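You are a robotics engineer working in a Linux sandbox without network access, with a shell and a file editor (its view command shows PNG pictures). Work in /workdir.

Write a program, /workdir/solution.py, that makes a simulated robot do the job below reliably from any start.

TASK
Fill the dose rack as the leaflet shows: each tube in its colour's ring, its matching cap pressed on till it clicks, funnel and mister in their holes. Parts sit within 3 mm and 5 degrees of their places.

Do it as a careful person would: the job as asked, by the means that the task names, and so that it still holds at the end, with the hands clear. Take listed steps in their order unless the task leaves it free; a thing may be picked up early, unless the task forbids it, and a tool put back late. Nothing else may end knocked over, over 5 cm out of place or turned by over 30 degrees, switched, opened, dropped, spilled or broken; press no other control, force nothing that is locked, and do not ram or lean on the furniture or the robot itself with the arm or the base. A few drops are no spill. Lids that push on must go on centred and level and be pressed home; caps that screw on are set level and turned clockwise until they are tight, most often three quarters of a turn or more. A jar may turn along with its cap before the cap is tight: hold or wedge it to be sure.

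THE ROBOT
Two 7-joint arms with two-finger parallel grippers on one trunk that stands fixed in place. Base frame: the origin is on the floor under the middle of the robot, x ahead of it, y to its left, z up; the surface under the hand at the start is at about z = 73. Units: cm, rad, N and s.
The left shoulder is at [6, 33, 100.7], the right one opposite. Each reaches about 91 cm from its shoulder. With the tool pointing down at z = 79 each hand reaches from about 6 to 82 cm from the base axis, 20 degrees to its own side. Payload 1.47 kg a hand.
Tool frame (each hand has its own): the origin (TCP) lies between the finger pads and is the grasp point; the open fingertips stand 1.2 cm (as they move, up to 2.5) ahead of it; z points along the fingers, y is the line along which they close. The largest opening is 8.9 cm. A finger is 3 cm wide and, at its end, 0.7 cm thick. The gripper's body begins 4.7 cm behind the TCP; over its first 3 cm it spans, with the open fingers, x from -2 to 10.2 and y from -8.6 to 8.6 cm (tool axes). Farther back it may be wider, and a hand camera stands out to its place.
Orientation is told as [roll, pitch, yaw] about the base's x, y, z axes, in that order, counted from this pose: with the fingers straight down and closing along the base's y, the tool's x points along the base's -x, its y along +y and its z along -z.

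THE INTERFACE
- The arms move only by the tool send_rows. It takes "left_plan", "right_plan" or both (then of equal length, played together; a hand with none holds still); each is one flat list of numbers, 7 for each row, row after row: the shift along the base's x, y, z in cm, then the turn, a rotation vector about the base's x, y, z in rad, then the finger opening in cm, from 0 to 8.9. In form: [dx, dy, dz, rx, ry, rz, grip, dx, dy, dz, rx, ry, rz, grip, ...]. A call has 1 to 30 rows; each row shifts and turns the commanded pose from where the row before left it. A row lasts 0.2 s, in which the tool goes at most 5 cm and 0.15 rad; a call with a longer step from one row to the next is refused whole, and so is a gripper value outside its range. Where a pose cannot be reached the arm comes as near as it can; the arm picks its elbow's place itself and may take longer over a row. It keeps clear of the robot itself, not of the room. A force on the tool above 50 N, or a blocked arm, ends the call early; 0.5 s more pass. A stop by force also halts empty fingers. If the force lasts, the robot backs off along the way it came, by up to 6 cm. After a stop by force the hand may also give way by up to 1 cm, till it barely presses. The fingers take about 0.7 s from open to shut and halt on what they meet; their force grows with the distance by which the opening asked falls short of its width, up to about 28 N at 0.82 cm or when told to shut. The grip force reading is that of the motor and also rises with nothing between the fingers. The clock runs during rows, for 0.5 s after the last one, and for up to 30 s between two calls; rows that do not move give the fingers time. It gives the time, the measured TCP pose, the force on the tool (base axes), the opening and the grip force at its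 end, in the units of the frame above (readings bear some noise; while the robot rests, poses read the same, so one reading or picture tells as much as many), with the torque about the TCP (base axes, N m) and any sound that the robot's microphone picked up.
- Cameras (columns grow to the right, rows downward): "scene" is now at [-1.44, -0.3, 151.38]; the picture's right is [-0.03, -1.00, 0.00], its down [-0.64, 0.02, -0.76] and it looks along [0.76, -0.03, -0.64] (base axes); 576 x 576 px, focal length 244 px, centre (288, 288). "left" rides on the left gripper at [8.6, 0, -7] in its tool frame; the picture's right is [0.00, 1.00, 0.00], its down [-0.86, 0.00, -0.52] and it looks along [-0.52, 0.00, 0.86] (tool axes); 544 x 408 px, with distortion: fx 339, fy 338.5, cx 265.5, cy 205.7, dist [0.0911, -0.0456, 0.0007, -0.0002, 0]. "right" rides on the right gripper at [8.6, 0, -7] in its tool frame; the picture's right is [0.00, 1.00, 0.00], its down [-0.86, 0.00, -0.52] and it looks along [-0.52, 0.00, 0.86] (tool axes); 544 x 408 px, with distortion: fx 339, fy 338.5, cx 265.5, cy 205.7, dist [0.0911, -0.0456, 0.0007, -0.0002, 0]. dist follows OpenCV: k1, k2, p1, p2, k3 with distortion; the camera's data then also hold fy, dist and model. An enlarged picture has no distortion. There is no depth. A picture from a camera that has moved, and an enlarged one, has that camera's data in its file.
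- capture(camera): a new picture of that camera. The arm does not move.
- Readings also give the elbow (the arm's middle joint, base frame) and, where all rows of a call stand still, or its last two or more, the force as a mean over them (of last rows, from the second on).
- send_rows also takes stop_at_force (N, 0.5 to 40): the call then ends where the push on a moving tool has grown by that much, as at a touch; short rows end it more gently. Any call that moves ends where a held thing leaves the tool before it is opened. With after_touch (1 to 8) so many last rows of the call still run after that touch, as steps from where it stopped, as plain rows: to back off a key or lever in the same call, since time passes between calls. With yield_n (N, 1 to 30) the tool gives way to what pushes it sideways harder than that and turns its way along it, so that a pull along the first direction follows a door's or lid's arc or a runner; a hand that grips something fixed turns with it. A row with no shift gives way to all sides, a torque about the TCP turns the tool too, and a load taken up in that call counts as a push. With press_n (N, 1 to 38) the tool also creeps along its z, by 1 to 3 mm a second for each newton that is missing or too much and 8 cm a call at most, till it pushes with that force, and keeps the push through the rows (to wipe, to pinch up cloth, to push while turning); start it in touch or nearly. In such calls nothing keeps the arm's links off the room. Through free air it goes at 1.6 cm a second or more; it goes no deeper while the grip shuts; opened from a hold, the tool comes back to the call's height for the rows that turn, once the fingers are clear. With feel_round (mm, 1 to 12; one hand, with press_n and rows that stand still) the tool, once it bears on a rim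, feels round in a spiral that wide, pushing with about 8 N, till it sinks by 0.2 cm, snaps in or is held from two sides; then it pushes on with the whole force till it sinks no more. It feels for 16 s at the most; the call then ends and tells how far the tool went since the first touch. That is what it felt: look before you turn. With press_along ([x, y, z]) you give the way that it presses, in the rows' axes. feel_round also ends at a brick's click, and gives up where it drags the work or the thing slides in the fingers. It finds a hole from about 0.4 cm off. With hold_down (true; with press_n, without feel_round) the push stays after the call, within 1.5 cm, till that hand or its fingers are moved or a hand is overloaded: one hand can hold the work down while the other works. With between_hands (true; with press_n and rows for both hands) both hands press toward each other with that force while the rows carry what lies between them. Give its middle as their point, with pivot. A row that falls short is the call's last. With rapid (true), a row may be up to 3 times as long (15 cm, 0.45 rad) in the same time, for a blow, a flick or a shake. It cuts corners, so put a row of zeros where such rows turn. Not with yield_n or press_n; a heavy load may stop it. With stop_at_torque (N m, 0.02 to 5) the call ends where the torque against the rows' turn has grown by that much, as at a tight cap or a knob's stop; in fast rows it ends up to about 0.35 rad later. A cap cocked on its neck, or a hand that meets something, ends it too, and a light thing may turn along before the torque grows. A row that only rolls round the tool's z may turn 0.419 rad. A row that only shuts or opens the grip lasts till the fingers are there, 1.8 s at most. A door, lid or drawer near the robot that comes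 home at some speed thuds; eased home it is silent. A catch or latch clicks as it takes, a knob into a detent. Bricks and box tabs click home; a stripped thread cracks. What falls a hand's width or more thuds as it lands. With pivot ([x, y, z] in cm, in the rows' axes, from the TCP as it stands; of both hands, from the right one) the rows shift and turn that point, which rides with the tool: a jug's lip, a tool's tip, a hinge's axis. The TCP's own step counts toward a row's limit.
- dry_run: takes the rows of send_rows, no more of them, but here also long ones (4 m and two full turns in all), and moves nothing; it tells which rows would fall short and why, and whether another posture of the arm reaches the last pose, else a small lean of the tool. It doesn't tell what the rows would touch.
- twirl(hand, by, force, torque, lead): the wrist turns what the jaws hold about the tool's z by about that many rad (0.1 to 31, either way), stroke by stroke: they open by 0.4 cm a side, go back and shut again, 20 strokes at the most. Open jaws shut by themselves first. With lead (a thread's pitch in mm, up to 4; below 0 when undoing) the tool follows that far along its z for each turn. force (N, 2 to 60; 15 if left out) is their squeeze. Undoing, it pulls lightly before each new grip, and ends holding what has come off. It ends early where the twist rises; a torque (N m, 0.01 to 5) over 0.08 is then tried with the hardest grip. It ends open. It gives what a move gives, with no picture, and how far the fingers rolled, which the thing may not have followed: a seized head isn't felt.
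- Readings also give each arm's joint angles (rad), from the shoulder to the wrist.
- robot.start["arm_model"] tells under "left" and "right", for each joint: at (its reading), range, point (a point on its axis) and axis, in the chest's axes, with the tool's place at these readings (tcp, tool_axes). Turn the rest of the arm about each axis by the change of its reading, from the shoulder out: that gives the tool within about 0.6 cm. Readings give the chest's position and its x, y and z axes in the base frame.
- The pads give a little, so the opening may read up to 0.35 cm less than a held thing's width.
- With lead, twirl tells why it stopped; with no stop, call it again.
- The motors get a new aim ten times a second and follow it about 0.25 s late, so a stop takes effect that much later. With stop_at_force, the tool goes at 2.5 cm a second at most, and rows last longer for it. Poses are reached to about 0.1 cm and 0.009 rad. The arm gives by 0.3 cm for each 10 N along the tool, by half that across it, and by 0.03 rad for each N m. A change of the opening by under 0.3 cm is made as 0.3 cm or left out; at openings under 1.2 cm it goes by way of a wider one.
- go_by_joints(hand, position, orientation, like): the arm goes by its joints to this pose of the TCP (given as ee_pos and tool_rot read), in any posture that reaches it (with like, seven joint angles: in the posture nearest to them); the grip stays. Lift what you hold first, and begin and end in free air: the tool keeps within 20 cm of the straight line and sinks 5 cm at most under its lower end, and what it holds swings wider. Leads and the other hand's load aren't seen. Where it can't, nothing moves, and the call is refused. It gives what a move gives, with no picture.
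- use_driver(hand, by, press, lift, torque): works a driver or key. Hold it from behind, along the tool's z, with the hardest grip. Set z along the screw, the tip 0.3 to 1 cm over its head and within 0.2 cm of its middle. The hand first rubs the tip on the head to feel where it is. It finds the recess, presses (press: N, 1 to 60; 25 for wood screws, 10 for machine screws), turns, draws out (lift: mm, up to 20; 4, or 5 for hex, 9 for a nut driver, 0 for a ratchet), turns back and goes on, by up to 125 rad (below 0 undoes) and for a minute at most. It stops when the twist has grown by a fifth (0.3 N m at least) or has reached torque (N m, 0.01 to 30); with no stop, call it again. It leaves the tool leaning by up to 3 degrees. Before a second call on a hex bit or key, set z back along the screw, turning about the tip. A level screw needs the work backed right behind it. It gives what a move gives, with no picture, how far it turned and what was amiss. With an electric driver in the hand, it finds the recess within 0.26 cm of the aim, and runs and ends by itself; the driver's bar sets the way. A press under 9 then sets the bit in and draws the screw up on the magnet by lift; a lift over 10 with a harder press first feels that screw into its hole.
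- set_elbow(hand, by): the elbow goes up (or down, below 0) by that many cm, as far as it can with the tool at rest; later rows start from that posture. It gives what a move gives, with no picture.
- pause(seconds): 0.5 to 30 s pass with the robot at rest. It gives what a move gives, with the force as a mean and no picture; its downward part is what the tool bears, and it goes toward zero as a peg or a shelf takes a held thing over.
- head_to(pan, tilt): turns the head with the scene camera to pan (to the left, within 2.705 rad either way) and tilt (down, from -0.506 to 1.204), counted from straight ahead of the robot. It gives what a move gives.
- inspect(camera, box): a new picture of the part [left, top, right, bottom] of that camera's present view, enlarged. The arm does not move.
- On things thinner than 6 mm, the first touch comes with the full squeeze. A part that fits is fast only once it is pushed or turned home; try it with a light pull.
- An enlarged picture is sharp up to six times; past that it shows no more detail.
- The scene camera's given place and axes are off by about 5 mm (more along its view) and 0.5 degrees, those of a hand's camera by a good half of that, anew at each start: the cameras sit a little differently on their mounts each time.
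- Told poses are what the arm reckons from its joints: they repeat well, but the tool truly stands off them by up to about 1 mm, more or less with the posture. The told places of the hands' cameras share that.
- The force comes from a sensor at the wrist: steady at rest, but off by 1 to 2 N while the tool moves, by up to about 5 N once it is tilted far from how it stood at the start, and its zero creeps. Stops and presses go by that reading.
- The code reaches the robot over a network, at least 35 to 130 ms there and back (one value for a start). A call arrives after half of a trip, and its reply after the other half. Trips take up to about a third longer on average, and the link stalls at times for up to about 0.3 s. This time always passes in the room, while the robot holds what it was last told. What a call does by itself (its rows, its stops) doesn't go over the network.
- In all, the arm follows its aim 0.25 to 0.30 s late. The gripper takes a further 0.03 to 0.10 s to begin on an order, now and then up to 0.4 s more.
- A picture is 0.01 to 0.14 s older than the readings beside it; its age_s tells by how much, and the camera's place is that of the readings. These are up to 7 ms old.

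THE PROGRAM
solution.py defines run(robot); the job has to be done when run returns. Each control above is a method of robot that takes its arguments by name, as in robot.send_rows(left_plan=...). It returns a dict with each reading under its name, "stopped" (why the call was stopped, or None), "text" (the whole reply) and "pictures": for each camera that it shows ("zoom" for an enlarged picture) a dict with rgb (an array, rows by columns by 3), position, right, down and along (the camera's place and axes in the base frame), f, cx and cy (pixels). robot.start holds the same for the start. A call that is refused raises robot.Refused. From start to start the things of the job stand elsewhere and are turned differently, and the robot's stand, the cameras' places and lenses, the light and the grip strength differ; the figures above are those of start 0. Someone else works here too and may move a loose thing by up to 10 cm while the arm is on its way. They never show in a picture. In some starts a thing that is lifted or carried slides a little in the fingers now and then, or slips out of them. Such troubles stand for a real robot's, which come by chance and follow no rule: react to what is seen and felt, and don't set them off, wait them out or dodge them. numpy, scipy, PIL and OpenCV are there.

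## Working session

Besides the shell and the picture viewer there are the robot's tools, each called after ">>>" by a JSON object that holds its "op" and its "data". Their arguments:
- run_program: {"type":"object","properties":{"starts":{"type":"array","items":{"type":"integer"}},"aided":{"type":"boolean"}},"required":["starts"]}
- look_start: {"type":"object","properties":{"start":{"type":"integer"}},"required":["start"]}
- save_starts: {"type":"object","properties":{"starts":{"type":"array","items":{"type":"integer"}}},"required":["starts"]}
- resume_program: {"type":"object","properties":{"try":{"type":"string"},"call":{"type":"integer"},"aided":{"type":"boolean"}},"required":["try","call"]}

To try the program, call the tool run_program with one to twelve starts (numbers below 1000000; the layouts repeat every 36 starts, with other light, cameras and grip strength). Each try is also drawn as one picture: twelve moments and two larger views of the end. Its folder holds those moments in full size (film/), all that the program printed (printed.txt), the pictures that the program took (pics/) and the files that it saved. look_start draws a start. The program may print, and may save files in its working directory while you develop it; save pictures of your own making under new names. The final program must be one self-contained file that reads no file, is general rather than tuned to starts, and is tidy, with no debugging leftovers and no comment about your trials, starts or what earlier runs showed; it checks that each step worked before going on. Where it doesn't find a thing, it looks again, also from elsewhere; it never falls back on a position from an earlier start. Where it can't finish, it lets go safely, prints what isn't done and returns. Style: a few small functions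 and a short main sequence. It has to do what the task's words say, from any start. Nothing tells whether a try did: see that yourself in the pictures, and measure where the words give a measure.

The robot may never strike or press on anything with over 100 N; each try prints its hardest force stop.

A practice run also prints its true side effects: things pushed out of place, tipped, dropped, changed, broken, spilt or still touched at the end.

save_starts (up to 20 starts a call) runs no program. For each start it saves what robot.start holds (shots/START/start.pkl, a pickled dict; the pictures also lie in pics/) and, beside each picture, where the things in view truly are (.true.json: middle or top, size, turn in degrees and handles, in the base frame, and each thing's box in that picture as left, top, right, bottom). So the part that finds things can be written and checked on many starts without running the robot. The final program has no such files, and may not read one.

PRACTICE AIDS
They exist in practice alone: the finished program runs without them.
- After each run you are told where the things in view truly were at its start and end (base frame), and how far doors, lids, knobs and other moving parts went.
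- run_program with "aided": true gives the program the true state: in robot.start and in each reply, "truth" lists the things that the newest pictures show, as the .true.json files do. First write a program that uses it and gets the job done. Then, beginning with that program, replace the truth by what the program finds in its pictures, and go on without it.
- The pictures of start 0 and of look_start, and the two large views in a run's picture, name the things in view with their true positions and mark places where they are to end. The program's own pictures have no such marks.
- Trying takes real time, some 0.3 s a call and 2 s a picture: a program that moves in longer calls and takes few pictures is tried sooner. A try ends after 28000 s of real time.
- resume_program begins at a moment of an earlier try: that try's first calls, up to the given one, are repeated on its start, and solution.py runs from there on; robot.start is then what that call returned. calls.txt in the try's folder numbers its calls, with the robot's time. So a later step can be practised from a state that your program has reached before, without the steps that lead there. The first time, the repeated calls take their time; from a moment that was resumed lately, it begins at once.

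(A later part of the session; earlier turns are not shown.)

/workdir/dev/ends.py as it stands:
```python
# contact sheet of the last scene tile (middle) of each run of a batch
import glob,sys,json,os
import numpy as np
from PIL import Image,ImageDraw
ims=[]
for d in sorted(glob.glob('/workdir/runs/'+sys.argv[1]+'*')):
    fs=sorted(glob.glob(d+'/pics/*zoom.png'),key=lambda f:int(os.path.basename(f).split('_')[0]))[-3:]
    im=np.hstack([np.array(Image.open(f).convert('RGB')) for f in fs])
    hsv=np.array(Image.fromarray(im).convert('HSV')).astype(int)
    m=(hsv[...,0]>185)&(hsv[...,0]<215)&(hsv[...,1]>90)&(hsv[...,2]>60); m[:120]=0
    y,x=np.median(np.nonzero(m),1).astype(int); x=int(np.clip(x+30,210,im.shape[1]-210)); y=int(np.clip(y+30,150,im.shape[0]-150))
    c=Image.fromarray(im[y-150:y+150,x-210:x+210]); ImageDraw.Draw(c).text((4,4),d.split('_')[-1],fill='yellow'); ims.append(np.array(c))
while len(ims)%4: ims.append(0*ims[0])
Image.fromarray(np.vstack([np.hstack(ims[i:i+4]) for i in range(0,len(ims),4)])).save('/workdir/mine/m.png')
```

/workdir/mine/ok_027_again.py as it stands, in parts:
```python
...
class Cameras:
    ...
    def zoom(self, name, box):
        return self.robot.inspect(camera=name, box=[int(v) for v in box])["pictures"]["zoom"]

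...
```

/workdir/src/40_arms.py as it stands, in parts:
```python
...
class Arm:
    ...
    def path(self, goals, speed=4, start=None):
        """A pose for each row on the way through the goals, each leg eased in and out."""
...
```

>>> {"op": "run_program", "data": {"starts": [1041,1042,1043,1044,1045,1046,1047,1048,1049,1050,1051,1052], "aided": false}}

```text
start 1041: the program ran to its end; ended at 899 s after 501 calls; force stops 0; side effects: none; picture: runs/032_start1041/film.png
truly, at the start (base frame, cm): walnut dose rack middle [45.9, -10.5, 75.3], turned -93.0 degrees; red dose tube middle [66.5, -27.2, 78.2], turned 158.0 degrees; yellow dose tube middle [67.5, 16.2, 78.2], turned 106.0 degrees; blue dose tube middle [72.5, -29.6, 78.2], turned 124.0 degrees; pink dose tube middle [71.0, 3.9, 78.2], turned 33.0 degrees; green dose tube middle [70.3, 34.6, 78.2], turned -133.0 degrees; purple dose tube middle [82.2, -21.2, 74.8], turned -90.0 degrees; orange dose tube middle [69.2, -16.8, 78.2], turned 128.0 degrees; white dose tube middle [61.3, 28.3, 78.2], turned 158.0 degrees; bean funnel middle [72.0, -42.0, 76.8], turned 68.0 degrees; bean mister middle [68.8, 41.3, 76.8], turned 153.0 degrees; red tube cap middle [41.1, 30.4, 74.0], turned -20.0 degrees; yellow tube cap middle [53.1, -36.9, 75.0], turned 88.0 degrees; blue tube cap middle [55.4, 21.0, 75.0], turned 96.0 degrees; pink tube cap middle [41.5, -30.6, 74.0], turned -131.0 degrees; green tube cap middle [56.7, -24.0, 75.0], turned -90.0 degrees
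truly, at the end (base frame, cm): walnut dose rack middle [45.9, -10.5, 75.3], turned -93.0 degrees; red dose tube middle [43.3, 1.4, 78.8], turned 157.0 degrees; yellow dose tube middle [42.9, -4.5, 78.8], turned 173.0 degrees; blue dose tube middle [42.6, -10.0, 78.8], turned -177.0 degrees; pink dose tube middle [42.3, -15.9, 78.8], turned -114.0 degrees; green dose tube middle [49.3, 1.0, 79.3], turned -155.0 degrees; purple dose tube middle [48.8, -4.8, 79.3], turned 161.0 degrees; orange dose tube middle [48.5, -10.5, 79.3], turned 175.0 degrees; white dose tube middle [48.3, -16.1, 79.3], turned 156.0 degrees; bean funnel middle [47.9, -22.3, 78.0], turned -83.0 degrees; bean mister middle [41.8, -21.9, 78.4], turned 22.0 degrees; red tube cap middle [42.9, 1.4, 83.3], turned 86.0 degrees; yellow tube cap middle [42.5, -4.5, 83.3], turned 55.0 degrees; blue tube cap middle [42.1, -10.0, 83.2], turned 12.0 degrees; pink tube cap middle [41.9, -15.9, 83.3], turned 118.0 degrees; green tube cap middle [48.9, 1.0, 83.8], turned 160.0 degrees
The rack is filled.

start 1042: the program ran to its end; ended at 767 s after 445 calls; force stops 0; side effects: none; picture: runs/032_start1042/film.png
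truly, at the start (base frame, cm): walnut dose rack middle [55.3, -7.2, 75.7], turned -60.0 degrees; red dose tube middle [70.0, -36.5, 78.2], turned -90.0 degrees; yellow dose tube middle [73.7, -6.9, 78.2], turned 53.0 degrees; blue dose tube middle [75.5, -34.3, 78.2], turned 78.0 degrees; pink dose tube middle [74.1, -16.0, 78.2], turned -88.0 degrees; green dose tube middle [78.8, 32.6, 78.2], turned -164.0 degrees; purple dose tube middle [72.5, -22.4, 78.2], turned 131.0 degrees; orange dose tube middle [81.7, -34.2, 78.2], turned 51.0 degrees; white dose tube middle [71.8, 25.2, 78.2], turned -102.0 degrees; bean funnel middle [74.4, -46.7, 76.8], turned 12.0 degrees; bean mister middle [65.2, 38.7, 76.8], turned 82.0 degrees; red tube cap middle [59.0, 18.6, 75.0], turned 61.0 degrees; yellow tube cap middle [58.8, -32.4, 75.0], turned 74.0 degrees; blue tube cap middle [54.9, 26.5, 75.0], turned -80.0 degrees; pink tube cap middle [47.8, -37.5, 74.0], turned -54.0 degrees; green tube cap middle [58.9, -43.2, 75.0], turned 104.0 degrees
truly, at the end (base frame, cm): walnut dose rack middle [55.3, -7.2, 75.7], turned -60.0 degrees; red dose tube middle [46.9, 1.4, 79.5], turned -96.0 degrees; yellow dose tube middle [49.8, -3.5, 79.5], turned 12.0 degrees; blue dose tube middle [52.8, -8.5, 79.5], turned 62.0 degrees; pink dose tube middle [55.5, -13.5, 79.5], turned -39.0 degrees; green dose tube middle [52.2, 4.4, 79.5], turned 111.0 degrees; purple dose tube middle [55.0, -0.6, 79.5], turned 155.0 degrees; orange dose tube middle [57.9, -5.6, 79.5], turned -68.0 degrees; white dose tube middle [60.7, -10.3, 79.5], turned -171.0 degrees; bean funnel middle [63.7, -15.8, 78.1], turned -124.0 degrees; bean mister middle [58.4, -18.8, 79.1], turned 111.0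 degrees; red tube cap middle [46.9, 1.4, 84.0], turned 16.0 degrees; yellow tube cap middle [49.8, -3.5, 84.0], turned -169.0 degrees; blue tube cap middle [52.8, -8.5, 84.0], turned 119.0 degrees; pink tube cap middle [55.5, -13.5, 84.0], turned 21.0 degrees; green tube cap middle [52.2, 4.4, 84.0], turned -158.0 degrees
The rack is filled.

start 1043: the program ran to its end; ended at 792 s after 450 calls; force stops 0; side effects: none; picture: runs/032_start1043/film.png
truly, at the start (base frame, cm): walnut dose rack middle [54.1, -11.7, 75.3], turned -8.0 degrees; red dose tube middle [65.0, -41.5, 78.2], turned -90.0 degrees; yellow dose tube middle [59.7, 6.7, 78.2], turned -141.0 degrees; blue dose tube middle [72.5, -41.5, 78.2], turned -90.0 degrees; pink dose tube middle [74.4, 1.1, 78.2], turned -33.0 degrees; green dose tube middle [63.2, 15.0, 78.2], turned -101.0 degrees; purple dose tube middle [68.0, -32.7, 78.2], turned 68.0 degrees; orange dose tube middle [67.3, -24.1, 78.2], turned -6.0 degrees; white dose tube middle [68.5, 26.1, 78.2], turned -39.0 degrees; bean funnel middle [74.0, -52.9, 76.8], turned -26.0 degrees; bean mister middle [61.9, 32.2, 76.8], turned -62.0 degrees; red tube cap middle [43.7, 6.2, 74.5], turned -118.0 degrees; yellow tube cap middle [45.8, -33.1, 75.0], turned -136.0 degrees; blue tube cap middle [41.9, 16.1, 74.0], turned -167.0 degrees; pink tube cap middle [56.9, -33.9, 75.0], turned -20.0 degrees; green tube cap middle [50.5, -44.9, 75.0], turned 165.0 degrees
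truly, at the end (base frame, cm): walnut dose rack middle [54.1, -11.7, 75.3], turned -8.0 degrees; red dose tube middle [42.1, -13.1, 78.7], turned -131.0 degrees; yellow dose tube middle [47.8, -13.9, 78.9], turned -98.0 degrees; blue dose tube middle [53.3, -14.6, 79.1], turned 15.0 degrees; pink dose tube middle [58.9, -15.4, 79.2], turned 29.0 degrees; green dose tube middle [43.0, -7.0, 78.7], turned -4.0 degrees; purple dose tube middle [48.6, -7.9, 78.9], turned 108.0 degrees; orange dose tube middle [54.2, -8.6, 79.1], turned -100.0 degrees; white dose tube middle [59.9, -9.4, 79.3], turned -30.0 degrees; bean funnel middle [66.0, -10.4, 78.1], turned 128.0 degrees; bean mister middle [65.0, -16.6, 79.0], turned 130.0 degrees; red tube cap middle [42.0, -13.1, 83.2], turned -167.0 degrees; yellow tube cap middle [47.7, -13.9, 83.4], turned 170.0 degrees; blue tube cap middle [53.1, -14.6, 83.6], turned 149.0 degrees; pink tube cap middle [58.8, -15.4, 83.8], turned 84.0 degrees; green tube cap middle [42.8, -7.0, 83.2], turned -163.0 degrees
The rack is filled.

start 1044: the program ran to its end; ended at 789 s after 449 calls; force stops 0; side effects: none; picture: runs/032_start1044/film.png
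truly, at the start (base frame, cm): walnut dose rack middle [61.5, -7.5, 75.7], turned -90.0 degrees; red dose tube middle [75.4, -21.3, 78.2], turned -72.0 degrees; yellow dose tube middle [79.8, 4.7, 78.2], turned 69.0 degrees; blue dose tube middle [71.2, -29.6, 78.2], turned -8.0 degrees; pink dose tube middle [73.1, -9.5, 78.2], turned 144.0 degrees; green dose tube middle [70.5, 37.7, 77.2], turned 19.0 degrees; purple dose tube middle [80.8, -30.4, 78.2], turned 17.0 degrees; orange dose tube middle [63.2, -29.4, 78.2], turned 104.0 degrees; white dose tube middle [67.9, 17.5, 78.2], turned 9.0 degrees; bean funnel middle [63.1, -44.7, 76.8], turned -113.0 degrees; bean mister middle [77.2, 22.3, 77.8], turned -73.0 degrees; red tube cap middle [50.5, 6.8, 75.0], turned -96.0 degrees; yellow tube cap middle [54.2, -29.0, 75.0], turned -90.0 degrees; blue tube cap middle [48.4, 21.9, 74.1], turned 37.0 degrees; pink tube cap middle [61.7, -36.5, 75.0], turned -90.0 degrees; green tube cap middle [47.4, -39.1, 74.0], turned 97.0 degrees
truly, at the end (base frame, cm): walnut dose rack middle [61.5, -7.5, 75.7], turned -90.0 degrees; red dose tube middle [58.6, 4.1, 79.5], turned -28.0 degrees; yellow dose tube middle [58.5, -1.6, 79.5], turned 52.0 degrees; blue dose tube middle [58.5, -7.2, 79.5], turned 120.0 degrees; pink dose tube middle [58.4, -12.9, 79.5], turned 96.0 degrees; green dose tube middle [64.6, 4.1, 79.5], turned -38.0 degrees; purple dose tube middle [64.6, -1.7, 79.5], turned 136.0 degrees; orange dose tube middle [64.6, -7.3, 79.5], turned 52.0 degrees; white dose tube middle [64.5, -12.9, 79.5], turned -112.0 degrees; bean funnel middle [64.4, -19.1, 78.1], turned 95.0 degrees; bean mister middle [58.4, -19.0, 79.1], turned -147.0 degrees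; red tube cap middle [58.6, 4.1, 84.0], turned 169.0 degrees; yellow tube cap middle [58.5, -1.6, 84.0], turned 4.0 degrees; blue tube cap middle [58.5, -7.2, 84.0], turned 90.0 degrees; pink tube cap middle [58.4, -12.9, 84.0], turned 2.0 degrees; green tube cap middle [64.6, 4.1, 84.0], turned 6.0 degrees
The rack is filled.

start 1045: the program ran to its end; ended at 1079 s after 600 calls; force stops 0; side effects: none; picture: runs/032_start1045/film.png
truly, at the start (base frame, cm): walnut dose rack middle [54.8, -6.8, 75.3], turned 174.0 degrees; red dose tube middle [76.3, -11.4, 78.2], turned -72.0 degrees; yellow dose tube middle [73.4, 13.7, 78.2], turned 32.0 degrees; blue dose tube middle [77.5, -26.5, 78.2], turned -90.0 degrees; pink dose tube middle [66.1, 24.0, 78.2], turned 18.0 degrees; green dose tube middle [74.0, 37.2, 78.2], turned 173.0 degrees; purple dose tube middle [75.2, -17.1, 78.2], turned 77.0 degrees; orange dose tube middle [66.0, -20.7, 78.2], turned -96.0 degrees; white dose tube middle [69.9, 42.5, 78.2], turned -11.0 degrees; bean funnel middle [78.2, -34.7, 76.8], turned 145.0 degrees; bean mister middle [85.8, 36.8, 74.1], turned -92.0 degrees; red tube cap middle [56.8, 43.9, 75.0], turned -11.0 degrees; yellow tube cap middle [58.8, -35.3, 75.0], turned -1.0 degrees; blue tube cap middle [45.3, 26.2, 74.0], turned 79.0 degrees; pink tube cap middle [50.7, -32.7, 75.0], turned 127.0 degrees; green tube cap middle [60.0, -21.0, 75.0], turned 76.0 degrees
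truly, at the end (base frame, cm): walnut dose rack middle [54.9, -6.8, 75.3], turned 174.0 degrees; red dose tube middle [66.5, -5.0, 79.4], turned 53.0 degrees; yellow dose tube middle [60.8, -4.5, 79.2], turned -92.0 degrees; pink dose tube middle [49.4, -3.3, 78.8], turned 17.0 degrees; green dose tube middle [65.8, -10.9, 79.4], turned 81.0 degrees; purple dose tube middle [60.2, -10.4, 79.2], turned -82.0 degrees; orange dose tube middle [54.6, -9.7, 79.0], turned 171.0 degrees; white dose tube middle [48.8, -9.3, 78.8], turned -28.0 degrees; bean funnel middle [43.0, -8.4, 77.3], turned 102.0 degrees; bean mister middle [43.6, -2.3, 78.2], turned -62.0 degrees; red tube cap middle [66.4, -5.0, 83.9], turned -149.0 degrees; yellow tube cap middle [60.6, -4.5, 83.7], turned 69.0 degrees; blue tube cap middle [55.0, -3.8, 83.5], turned 152.0 degrees; pink tube cap middle [49.3, -3.3, 83.3], turned -39.0 degrees; green tube cap middle [65.7, -10.9, 83.9], turned -135.0 degrees; purple tube cap middle [60.1, -10.3, 83.7], turned -37.0 degrees
The rack is filled.

start 1046: the program ran to its end; ended at 888 s after 483 calls; force stops 0; side effects: none; picture: runs/032_start1046/film.png
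truly, at the start (base frame, cm): walnut dose rack middle [51.5, -22.5, 75.3], turned 0.0 degrees; red dose tube middle [61.7, -35.1, 78.2], turned 20.0 degrees; yellow dose tube middle [70.2, 5.8, 78.2], turned 87.0 degrees; blue dose tube middle [72.5, -41.5, 78.2], turned -90.0 degrees; pink dose tube middle [61.0, -5.6, 78.2], turned 33.0 degrees; green dose tube middle [65.9, 25.4, 78.2], turned 14.0 degrees; purple dose tube middle [70.9, -29.0, 78.2], turned 83.0 degrees; orange dose tube middle [72.9, -23.5, 78.2], turned -95.0 degrees; white dose tube middle [75.5, 21.7, 78.2], turned -179.0 degrees; bean funnel middle [52.4, -57.1, 75.1], turned -60.0 degrees; bean mister middle [73.6, 15.0, 77.8], turned 127.0 degrees; red tube cap middle [46.3, 8.5, 75.0], turned 17.0 degrees; yellow tube cap middle [40.2, -39.8, 74.0], turned -156.0 degrees; blue tube cap middle [39.9, 12.7, 74.0], turned -116.0 degrees; pink tube cap middle [45.8, -46.8, 75.0], turned 59.0 degrees; green tube cap middle [55.5, -32.9, 75.0], turned -172.0 degrees
truly, at the end (base frame, cm): walnut dose rack middle [51.5, -22.5, 75.3], turned 0.0 degrees; red dose tube middle [39.9, -25.6, 78.6], turned -8.0 degrees; yellow dose tube middle [45.5, -25.5, 78.8], turned 68.0 degrees; blue dose tube middle [51.1, -25.4, 79.0], turned 116.0 degrees; pink dose tube middle [56.8, -25.5, 79.2], turned 132.0 degrees; green dose tube middle [39.8, -19.6, 78.6], turned -64.0 degrees; purple dose tube middle [45.4, -19.5, 78.8], turned -16.0 degrees; orange dose tube middle [51.1, -19.5, 79.0], turned 17.0 degrees; white dose tube middle [56.9, -19.5, 79.2], turned 32.0 degrees; bean funnel middle [63.1, -19.6, 78.1], turned -63.0 degrees; bean mister middle [63.1, -25.7, 79.0], turned -121.0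 degrees; red tube cap middle [39.7, -25.6, 83.1], turned -49.0 degrees; yellow tube cap middle [45.3, -25.5, 83.3], turned 168.0 degrees; blue tube cap middle [50.9, -25.4, 83.5], turned -156.0 degrees; pink tube cap middle [56.6, -25.5, 83.7], turned 32.0 degrees; green tube cap middle [39.7, -19.6, 83.1], turned 26.0 degrees
The rack is filled.

start 1047: the program ran to its end; ended at 775 s after 423 calls; force stops 0; side effects: none; picture: runs/032_start1047/film.png
truly, at the start (base frame, cm): walnut dose rack middle [56.5, -2.5, 75.7], turned -90.0 degrees; red dose tube middle [62.9, -30.2, 78.2], turned 102.0 degrees; yellow dose tube middle [73.9, -0.9, 78.2], turned 179.0 degrees; blue dose tube middle [61.4, -22.8, 78.2], turned -159.0 degrees; pink dose tube middle [72.6, 4.3, 78.2], turned -83.0 degrees; green dose tube middle [66.4, 39.2, 78.2], turned 173.0 degrees; purple dose tube middle [75.2, -21.8, 78.2], turned -178.0 degrees; orange dose tube middle [71.4, -15.1, 78.2], turned 106.0 degrees; white dose tube middle [69.6, 26.5, 78.2], turned 150.0 degrees; bean funnel middle [70.9, -39.3, 76.8], turned 162.0 degrees; bean mister middle [61.5, 43.9, 76.8], turned 109.0 degrees; red tube cap middle [47.1, 36.2, 75.0], turned 1.0 degrees; yellow tube cap middle [50.4, -39.3, 75.0], turned 153.0 degrees; blue tube cap middle [55.8, 34.8, 75.0], turned -8.0 degrees; pink tube cap middle [48.7, -30.4, 75.0], turned -128.0 degrees; green tube cap middle [41.5, -37.8, 74.0], turned 146.0 degrees
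truly, at the end (base frame, cm): walnut dose rack middle [56.5, -2.5, 75.7], turned -90.0 degrees; red dose tube middle [53.6, 9.2, 79.5], turned 123.0 degrees; yellow dose tube middle [53.6, 3.5, 79.5], turned 44.0 degrees; blue dose tube middle [53.6, -2.3, 79.5], turned -114.0 degrees; pink dose tube middle [53.6, -8.0, 79.5], turned 7.0 degrees; green dose tube middle [59.6, 9.1, 79.5], turned 18.0 degrees; purple dose tube middle [59.6, 3.4, 79.5], turned -75.0 degrees; orange dose tube middle [59.6, -2.2, 79.5], turned 179.0 degrees; white dose tube middle [59.5, -8.0, 79.5], turned -178.0 degrees; bean funnel middle [59.4, -14.1, 78.1], turned 8.0 degrees; bean mister middle [53.3, -14.1, 79.1], turned -71.0 degrees; red tube cap middle [53.6, 9.2, 84.0], turned 46.0 degrees; yellow tube cap middle [53.6, 3.5, 84.0], turned -87.0 degrees; blue tube cap middle [53.6, -2.3, 84.0], turned -162.0 degrees; pink tube cap middle [53.6, -8.0, 84.0], turned -54.0 degrees; green tube cap middle [59.6, 9.1, 84.0], turned 64.0 degrees
The rack is filled.

start 1048: the program ran to its end; ended at 928 s after 519 calls; force stops 0; side effects: none; picture: runs/032_start1048/film.png
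truly, at the start (base frame, cm): walnut dose rack middle [59.7, -14.7, 75.4], turned -163.0 degrees; red dose tube middle [67.6, -38.8, 78.2], turned 0.0 degrees; yellow dose tube middle [76.4, 2.4, 78.2], turned 81.0 degrees; blue dose tube middle [80.4, -39.5, 78.2], turned -114.0 degrees; pink dose tube middle [75.9, 10.1, 78.2], turned -175.0 degrees; green dose tube middle [65.4, 13.3, 78.2], turned -124.0 degrees; purple dose tube middle [74.8, -30.8, 78.2], turned -121.0 degrees; orange dose tube middle [62.1, -35.7, 78.2], turned -55.0 degrees; white dose tube middle [69.1, 32.7, 77.2], turned 170.0 degrees; bean funnel middle [69.6, -50.9, 76.8], turned -177.0 degrees; red tube cap middle [61.8, 1.8, 75.0], turned -74.0 degrees; yellow tube cap middle [55.9, -47.6, 75.0], turned 34.0 degrees; blue tube cap middle [45.0, 19.6, 74.0], turned 4.0 degrees; pink tube cap middle [61.7, -41.5, 75.0], turned -90.0 degrees; green tube cap middle [47.7, -43.0, 74.0], turned -23.0 degrees; purple tube cap middle [46.9, 12.5, 74.0], turned -4.0 degrees
truly, at the end (base frame, cm): walnut dose rack middle [59.7, -14.7, 75.4], turned -163.0 degrees; red dose tube middle [69.9, -8.4, 79.5], turned 9.0 degrees; yellow dose tube middle [64.3, -10.1, 79.3], turned -35.0 degrees; blue dose tube middle [59.0, -11.8, 79.1], turned -13.0 degrees; pink dose tube middle [53.5, -13.5, 78.9], turned 92.0 degrees; green dose tube middle [71.5, -14.1, 79.5], turned -163.0 degrees; purple dose tube middle [66.2, -15.9, 79.3], turned -126.0 degrees; orange dose tube middle [60.6, -17.5, 79.1], turned 21.0 degrees; white dose tube middle [55.1, -19.2, 79.0], turned 30.0 degrees; bean funnel middle [49.3, -20.7, 77.4], turned -103.0 degrees; bean mister middle [47.7, -15.1, 78.3],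 turned 102.0 degrees; red tube cap middle [69.7, -8.4, 84.0], turned -28.0 degrees; yellow tube cap middle [64.2, -10.1, 83.8], turned 94.0 degrees; blue tube cap middle [58.8, -11.8, 83.6], turned -35.0 degrees; pink tube cap middle [53.3, -13.5, 83.4], turned 3.0 degrees; green tube cap middle [71.4, -14.1, 84.0], turned -50.0 degrees
The rack is filled.

start 1049: the program ran to its end; ended at 2025 s after 1027 calls; force stops 0; side effects: none; picture: runs/032_start1049/film.png
truly, at the start (base frame, cm): walnut dose rack middle [56.5, 2.5, 75.7], turned -90.0 degrees; red dose tube middle [71.1, -17.1, 78.2], turned 126.0 degrees; yellow dose tube middle [70.4, -2.1, 78.2], turned 170.0 degrees; blue dose tube middle [82.4, -23.0, 74.8], turned -2.0 degrees; pink dose tube middle [72.1, 11.6, 78.2], turned 141.0 degrees; green dose tube middle [65.0, 48.4, 77.2], turned -171.0 degrees; purple dose tube middle [81.6, -17.4, 74.8], turned 86.0 degrees; orange dose tube middle [72.2, -9.8, 78.2], turned -72.0 degrees; white dose tube middle [63.2, 35.0, 78.2], turned -136.0 degrees; bean funnel middle [66.0, -37.7, 76.8], turned 60.0 degrees; bean mister middle [63.6, 42.5, 77.8], turned -37.0 degrees; red tube cap middle [46.3, 36.0, 75.0], turned 158.0 degrees; yellow tube cap middle [39.9, -17.5, 74.0], turned 113.0 degrees; blue tube cap middle [52.5, 37.4, 75.0], turned -93.0 degrees; pink tube cap middle [54.3, -35.3, 75.0], turned 50.0 degrees; green tube cap middle [46.9, -18.7, 75.0], turned -84.0 degrees
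truly, at the end (base frame, cm): walnut dose rack middle [56.5, 2.5, 75.7], turned -90.0 degrees; red dose tube middle [53.5, 14.1, 79.5], turned -132.0 degrees; yellow dose tube middle [53.5, 8.4, 79.5], turned -161.0 degrees; blue dose tube middle [53.6, 2.8, 79.5], turned -42.0 degrees; pink dose tube middle [53.5, -3.0, 79.5], turned -162.0 degrees; green dose tube middle [82.1, 85.6, 74.8], turned 66.0 degrees; purple dose tube middle [59.5, 8.4, 79.5], turned 101.0 degrees; orange dose tube middle [59.6, 2.6, 79.5], turned 20.0 degrees; white dose tube middle [59.6, -2.9, 79.5], turned -147.0 degrees; bean funnel middle [59.4, -9.2, 78.1], turned 4.0 degrees; bean mister middle [53.3, -9.1, 79.1], turned -141.0 degrees; red tube cap middle [55.7, 22.1, 75.0], turned -47.0 degrees; yellow tube cap middle [53.5, 8.4, 84.0], turned 177.0 degrees; blue tube cap middle [53.6, 2.8, 84.0], turned 145.0 degrees; pink tube cap middle [53.5, -3.0, 84.0], turned 27.0 degrees; green tube cap middle [46.9, -18.7, 75.0], turned -84.0 degrees
Not done: green tube, green cap, red cap

start 1050: the program ran to its end; ended at 780 s after 424 calls; force stops 0; side effects: none; picture: runs/032_start1050/film.png
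truly, at the start (base frame, cm): walnut dose rack middle [55.8, 6.8, 75.7], turned -85.0 degrees; red dose tube middle [69.7, -19.9, 78.2], turned -33.0 degrees; yellow dose tube middle [71.9, 6.6, 78.2], turned -76.0 degrees; blue dose tube middle [66.2, -26.1, 78.2], turned -138.0 degrees; pink dose tube middle [78.4, 7.4, 78.2], turned 139.0 degrees; green dose tube middle [70.6, 49.7, 74.8], turned -178.0 degrees; purple dose tube middle [77.8, -23.2, 78.2], turned -143.0 degrees; orange dose tube middle [75.2, -9.1, 78.2], turned -84.0 degrees; white dose tube middle [71.9, 34.2, 78.2], turned -17.0 degrees; bean funnel middle [74.8, -44.0, 75.1], turned -177.0 degrees; bean mister middle [77.9, 30.7, 77.8], turned 18.0 degrees; red tube cap middle [53.5, 41.5, 75.0], turned 127.0 degrees; yellow tube cap middle [47.8, -26.4, 74.0], turned 108.0 degrees; blue tube cap middle [46.8, 37.5, 74.0], turned -61.0 degrees; pink tube cap middle [57.2, -30.3, 75.0], turned 57.0 degrees; green tube cap middle [51.5, -20.1, 75.0], turned -155.0 degrees
truly, at the end (base frame, cm): walnut dose rack middle [55.8, 6.8, 75.7], turned -85.0 degrees; red dose tube middle [51.7, 18.1, 79.5], turned -70.0 degrees; yellow dose tube middle [52.3, 12.3, 79.5], turned 7.0 degrees; blue dose tube middle [52.9, 6.8, 79.5], turned -122.0 degrees; pink dose tube middle [53.4, 1.0, 79.5], turned 151.0 degrees; green dose tube middle [57.7, 18.6, 79.5], turned 65.0 degrees; purple dose tube middle [58.4, 13.0, 79.5], turned -77.0 degrees; orange dose tube middle [58.8, 7.3, 79.5], turned -26.0 degrees; white dose tube middle [59.2, 1.6, 79.5], turned -88.0 degrees; bean funnel middle [59.8, -4.6, 78.1], turned 59.0 degrees; bean mister middle [53.8, -5.0, 79.1], turned 72.0 degrees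; red tube cap middle [51.7, 18.1, 84.0], turned 7.0 degrees; yellow tube cap middle [52.3, 12.3, 84.0], turned 15.0 degrees; blue tube cap middle [52.9, 6.8, 84.0], turned -10.0 degrees; pink tube cap middle [53.4, 1.0, 84.0], turned 20.0 degrees; green tube cap middle [57.7, 18.6, 84.0], turned 156.0 degrees
The rack is filled.

start 1051: the program ran to its end; ended at 817 s after 450 calls; force stops 0; side effects: none; picture: runs/032_start1051/film.png
truly, at the start (base frame, cm): walnut dose rack middle [56.4, 6.7, 75.4], turned -172.0 degrees; red dose tube middle [66.9, -13.4, 78.2], turned -126.0 degrees; yellow dose tube middle [74.7, 19.3, 78.2], turned -111.0 degrees; blue dose tube middle [58.0, -8.4, 78.2], turned -50.0 degrees; pink dose tube middle [65.7, 18.7, 78.2], turned 67.0 degrees; green dose tube middle [81.5, 37.5, 74.8], turned 93.0 degrees; purple dose tube middle [76.2, -18.5, 78.2], turned 28.0 degrees; orange dose tube middle [67.4, -25.2, 78.2], turned -121.0 degrees; white dose tube middle [70.5, 51.2, 74.8], turned 179.0 degrees; bean funnel middle [65.3, -38.9, 76.8], turned -118.0 degrees; bean mister middle [70.2, 29.5, 77.8], turned 126.0 degrees; red tube cap middle [49.6, 35.4, 75.0], turned -92.0 degrees; yellow tube cap middle [45.4, -20.3, 75.0], turned -31.0 degrees; blue tube cap middle [56.1, 40.8, 75.0], turned 75.0 degrees; pink tube cap middle [42.5, -28.4, 74.0], turned 98.0 degrees; green tube cap middle [49.2, -27.8, 75.0], turned 93.0 degrees
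truly, at the end (base frame, cm): walnut dose rack middle [56.5, 6.7, 75.4], turned -172.0 degrees; yellow dose tube middle [61.9, 10.4, 79.3], turned 132.0 degrees; blue dose tube middle [56.2, 9.6, 79.1], turned 100.0 degrees; pink dose tube middle [50.5, 8.9, 79.0], turned 12.0 degrees; green dose tube middle [68.4, 5.3, 79.5], turned -14.0 degrees; purple dose tube middle [62.7, 4.6, 79.3], turned 20.0 degrees; orange dose tube middle [56.9, 3.8, 79.1], turned -151.0 degrees; white dose tube middle [51.2, 3.0, 79.0], turned -28.0 degrees; bean funnel middle [45.4, 2.4, 77.5], turned 28.0 degrees; bean mister middle [44.6, 8.4, 78.4], turned 98.0 degrees; red tube cap middle [67.3, 11.2, 84.0], turned -178.0 degrees; yellow tube cap middle [61.8, 10.4, 83.8], turned -179.0 degrees; blue tube cap middle [56.1, 9.6, 83.6], turned -67.0 degrees; pink tube cap middle [50.4, 8.9, 83.5], turned -2.0 degrees; green tube cap middle [68.3, 5.3, 84.0], turned 172.0 degrees; purple tube cap middle [62.5, 4.6, 83.8], turned 29.0 degrees
The rack is filled.

start 1052: the program ran to its end; ended at 767 s after 428 calls; force stops 0; side effects: none; picture: runs/032_start1052/film.png
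truly, at the start (base frame, cm): walnut dose rack middle [56.5, -12.5, 75.7], turned -90.0 degrees; red dose tube middle [65.0, -41.5, 78.2], turned -90.0 degrees; yellow dose tube middle [73.1, -11.6, 78.2], turned 66.0 degrees; blue dose tube middle [75.7, -41.0, 78.2], turned -70.0 degrees; pink dose tube middle [68.3, 3.8, 78.2], turned 82.0 degrees; green dose tube middle [71.3, 20.2, 78.2], turned -171.0 degrees; purple dose tube middle [62.9, -32.0, 78.2], turned 54.0 degrees; orange dose tube middle [70.4, -22.5, 78.2], turned -21.0 degrees; white dose tube middle [64.3, 34.8, 74.8], turned -2.0 degrees; bean funnel middle [70.7, -53.9, 76.8], turned -83.0 degrees; bean mister middle [73.0, 24.7, 77.8], turned -5.0 degrees; red tube cap middle [54.7, 14.5, 75.0], turned -35.0 degrees; yellow tube cap middle [40.8, -34.0, 74.0], turned 125.0 degrees; blue tube cap middle [41.0, 4.4, 74.0], turned 126.0 degrees; pink tube cap middle [51.6, -48.5, 75.0], turned 157.0 degrees; green tube cap middle [51.1, -36.4, 75.0], turned -13.0 degrees
truly, at the end (base frame, cm): walnut dose rack middle [56.5, -12.5, 75.7], turned -90.0 degrees; red dose tube middle [53.6, -0.9, 79.5], turned 150.0 degrees; yellow dose tube middle [53.5, -6.5, 79.5], turned -3.0 degrees; blue dose tube middle [53.6, -12.3, 79.5], turned -118.0 degrees; pink dose tube middle [53.5, -17.9, 79.5], turned 112.0 degrees; green dose tube middle [59.5, -0.9, 79.5], turned 77.0 degrees; purple dose tube middle [59.6, -6.5, 79.5], turned 122.0 degrees; orange dose tube middle [59.6, -12.3, 79.5], turned 48.0 degrees; white dose tube middle [59.7, -17.9, 79.5], turned 2.0 degrees; bean funnel middle [59.3, -24.0, 78.1], turned -46.0 degrees; bean mister middle [53.3, -24.2, 79.1], turned -23.0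 degrees; red tube cap middle [53.6, -0.9, 84.0], turned -107.0 degrees; yellow tube cap middle [53.5, -6.5, 84.0], turned 171.0 degrees; blue tube cap middle [53.6, -12.3, 84.0], turned 39.0 degrees; pink tube cap middle [53.5, -17.9, 84.0], turned -144.0 degrees; green tube cap middle [59.5, -0.9, 84.0], turned -29.0 degrees
The rack is filled.
```

```bash
cd /workdir; ls runs/032_start1049 runs/032_start1049/film; cat runs/032_start1049/printed.txt; python dev/ends.py 032; awk '{print $1,$2,$4}' runs/032_start1049/calls.txt | sed -n 1,230p | awk '{printf "%s:%s ", $1, substr($3,1,1)}' | fold -w 220
```

```text
runs/032_start1049:
calls.txt
film
film.png
pics
printed.txt
solution.py

runs/032_start1049/film:
00_0s.png
01_60s.png
02_128s.png
03_218s.png
04_312s.png
05_483s.png
06_670s.png
07_971s.png
08_1138s.png
09_1401s.png
10_1647s.png
11_2025s.png
Not done: green tube, green cap, red cap
1:s 2:g 3:s 4:h 5:i 6:i 7:i 8:d 9:s 10:i 11:d 12:s 13:i 14:d 15:s 16:i 17:s 18:d 19:s 20:i 21:d 22:s 23:i 24:d 25:s 26:i 27:s 28:i 29:i 30:i 31:d 32:s 33:i 34:s 35:d 36:s 37:i 38:s 39:d 40:s 41:i 42:s 43:s 44:s 45:s 46:s
 47:i 48:s 49:s 50:i 51:s 52:s 53:s 54:s 55:i 56:i 57:i 58:d 59:s 60:i 61:s 62:s 63:s 64:s 65:s 66:i 67:s 68:s 69:i 70:s 71:s 72:s 73:s 74:i 75:i 76:i 77:d 78:d 79:s 80:i 81:s 82:s 83:s 84:s 85:s 86:s 87:i 88:i 89:i 90:d
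 91:s 92:i 93:s 94:d 95:s 96:i 97:s 98:d 99:s 100:i 101:d 102:s 103:i 104:d 105:s 106:i 107:d 108:s 109:i 110:s 111:d 112:s 113:s 114:i 115:d 116:s 117:i 118:d 119:s 120:i 121:d 122:s 123:i 124:s 125:d 126:s 127:i 128:s 
129:s 130:s 131:i 132:i 133:i 134:d 135:s 136:i 137:s 138:s 139:s 140:s 141:s 142:i 143:s 144:s 145:s 146:s 147:s 148:s 149:i 150:i 151:i 152:d 153:s 154:s 155:i 156:s 157:s 158:s 159:s 160:s 161:i 162:s 163:s 164:i 165:
s 166:s 167:s 168:s 169:g 170:i 171:i 172:i 173:i 174:i 175:i 176:d 177:s 178:i 179:s 180:d 181:s 182:i 183:s 184:d 185:s 186:i 187:d 188:s 189:i 190:d 191:s 192:i 193:d 194:s 195:i 196:s 197:g 198:d 199:s 200:s 201:i 20
2:d 203:s 204:i 205:d 206:s 207:i 208:d 209:s 210:i 211:s 212:g 213:i 214:i 215:i 216:d 217:s 218:i 219:s 220:d 221:s 222:i 223:s 224:d 225:s 226:i 227:d 228:s 229:i 230:d 
```

View /workdir/runs/032_start1049/film.png

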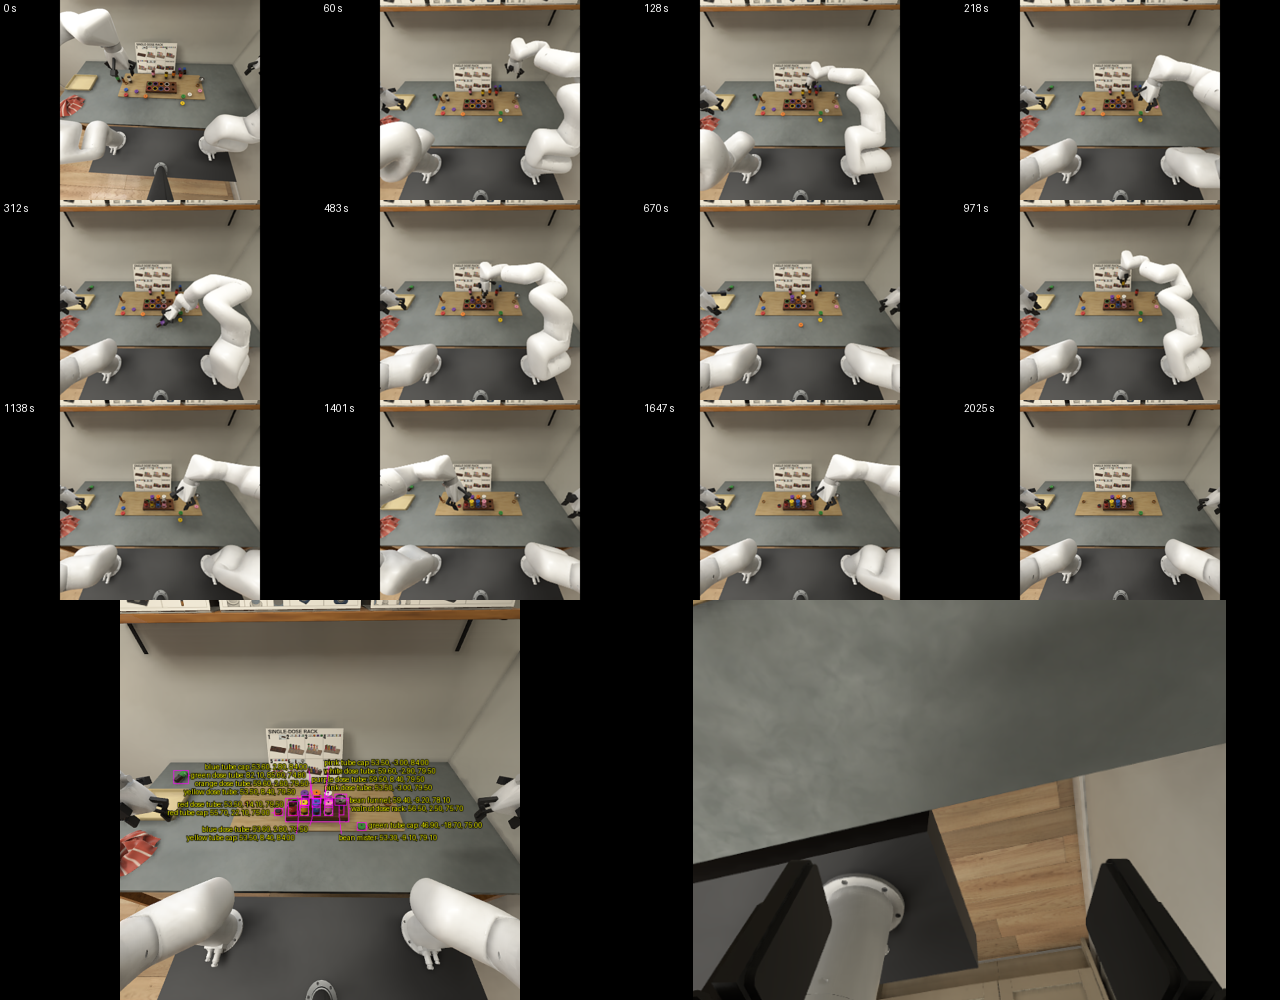

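View /workdir/mine/m.png

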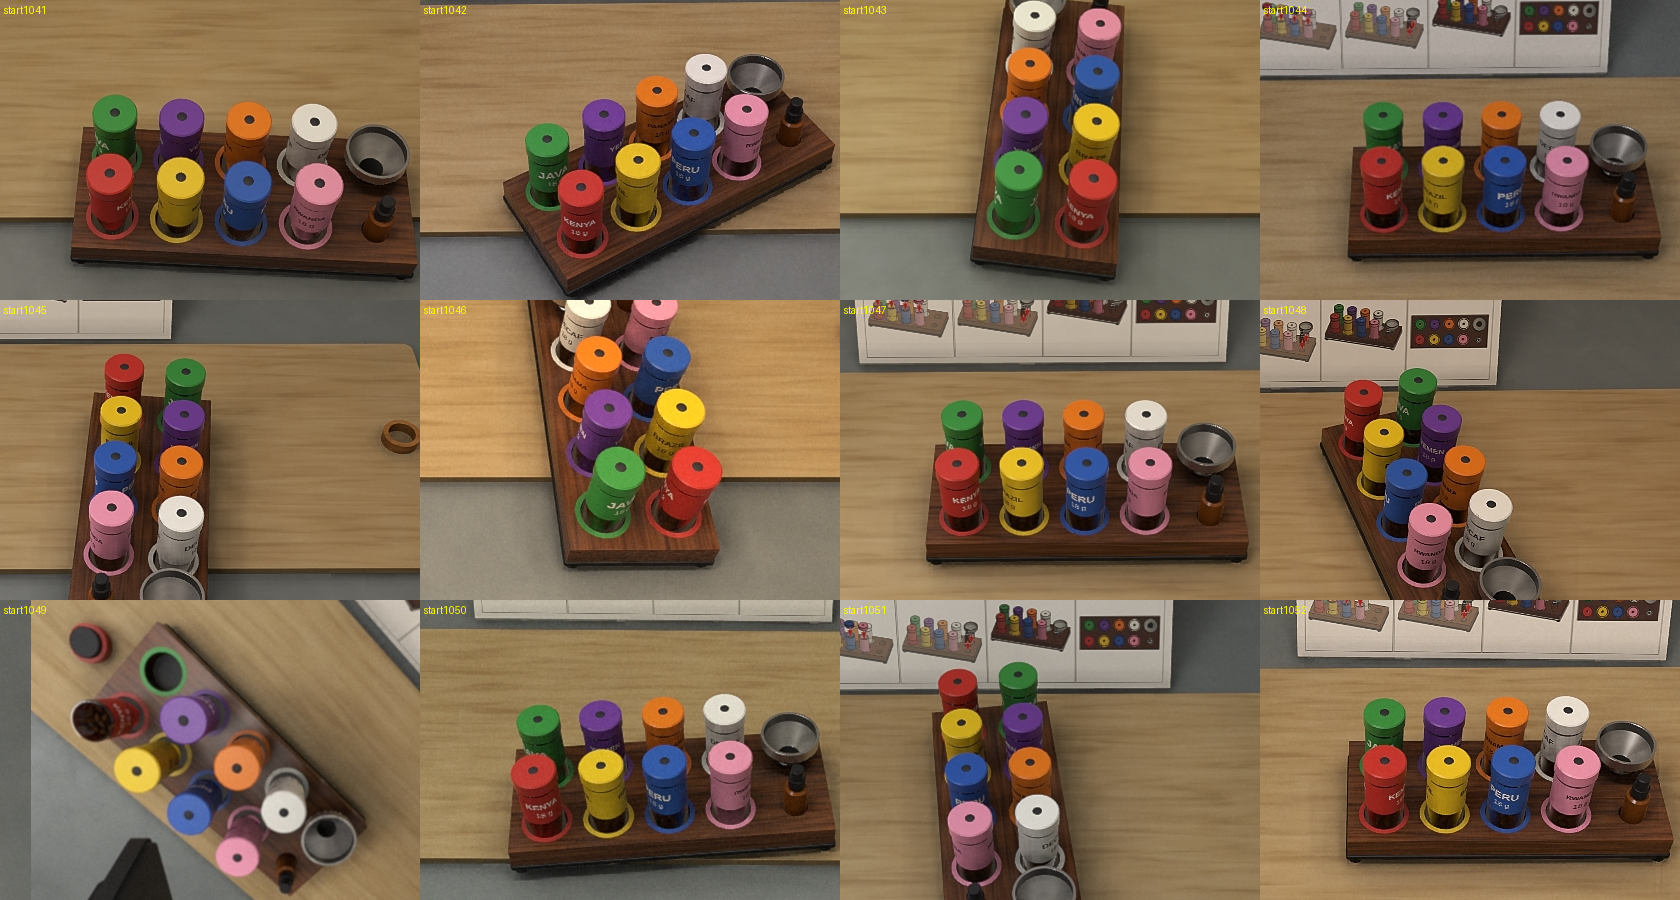

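```bash
cd /workdir && sed -n 77,92p runs/032_start1049/calls.txt; ls runs/032_start1049/pics | grep png | sed -n 20,45p | tr '\n' ' '; cat > /tmp/f.py <<'E'
import glob,os,sys,numpy as np
from PIL import Image,ImageDraw
def sheet(run,calls,h=420,cols=3):
    d='/workdir/runs/'+run
    ins=[int(l.split()[0]) for l in open(d+'/calls.txt') if l.strip() and l.split()[0].isdigit() and 'inspect' in l]
    fs=sorted(glob.glob(d+'/pics/*zoom.png'),key=lambda f:int(os.path.basename(f).split('_')[0]))
    m=dict(zip(ins,fs)); ims=[]
    for c in calls:
        im=Image.open(m[c]).convert('RGB'); im.thumbnail((560,h)); t=Image.new('RGB',(560,h)); t.paste(im); ImageDraw.Draw(t).text((4,4),str(c),fill='yellow'); ims.append(np.array(t))
    while len(ims)%cols: ims.append(0*ims[0])
    Image.fromarray(np.vstack([np.hstack(ims[i:i+cols]) for i in range(0,len(ims),cols)])).save('/workdir/mine/m.png')
sheet(sys.argv[1],[int(a) for a in sys.argv[2:]])
E
cp /tmp/f.py dev/sheet.py; python dev/sheet.py 032_start1049 74 80 87 92 96 100
```

```text
77 159.7 s dry_run
78 160.4 s dry_run
79 163.6 s send_rows
80 163.7 s inspect
81 164.6 s send_rows
82 167.6 s send_rows
83 169.2 s send_rows
84 170.8 s send_rows
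85 172.0 s send_rows
86 174.8 s send_rows
87 174.9 s inspect
88 174.9 s inspect
89 175.0 s inspect
90 175.6 s dry_run
91 180.6 s send_rows
92 180.7 s inspect
062_zoom.png 068_zoom.png 069_zoom.png 070_zoom.png 073_zoom.png 081_zoom.png 084_zoom.png 090_zoom.png 091_zoom.png 092_zoom.png 097_zoom.png 1004_zoom.png 1007_zoom.png 1010_zoom.png 1013_zoom.png 1018_zoom.png 1021_zoom.png 1024_zoom.png 1027_zoom.png 1032_zoom.png 1039_zoom.png 1042_zoom.png 1047_zoom.png 1048_zoom.png 1049_zoom.png 1050_zoom.png 
```

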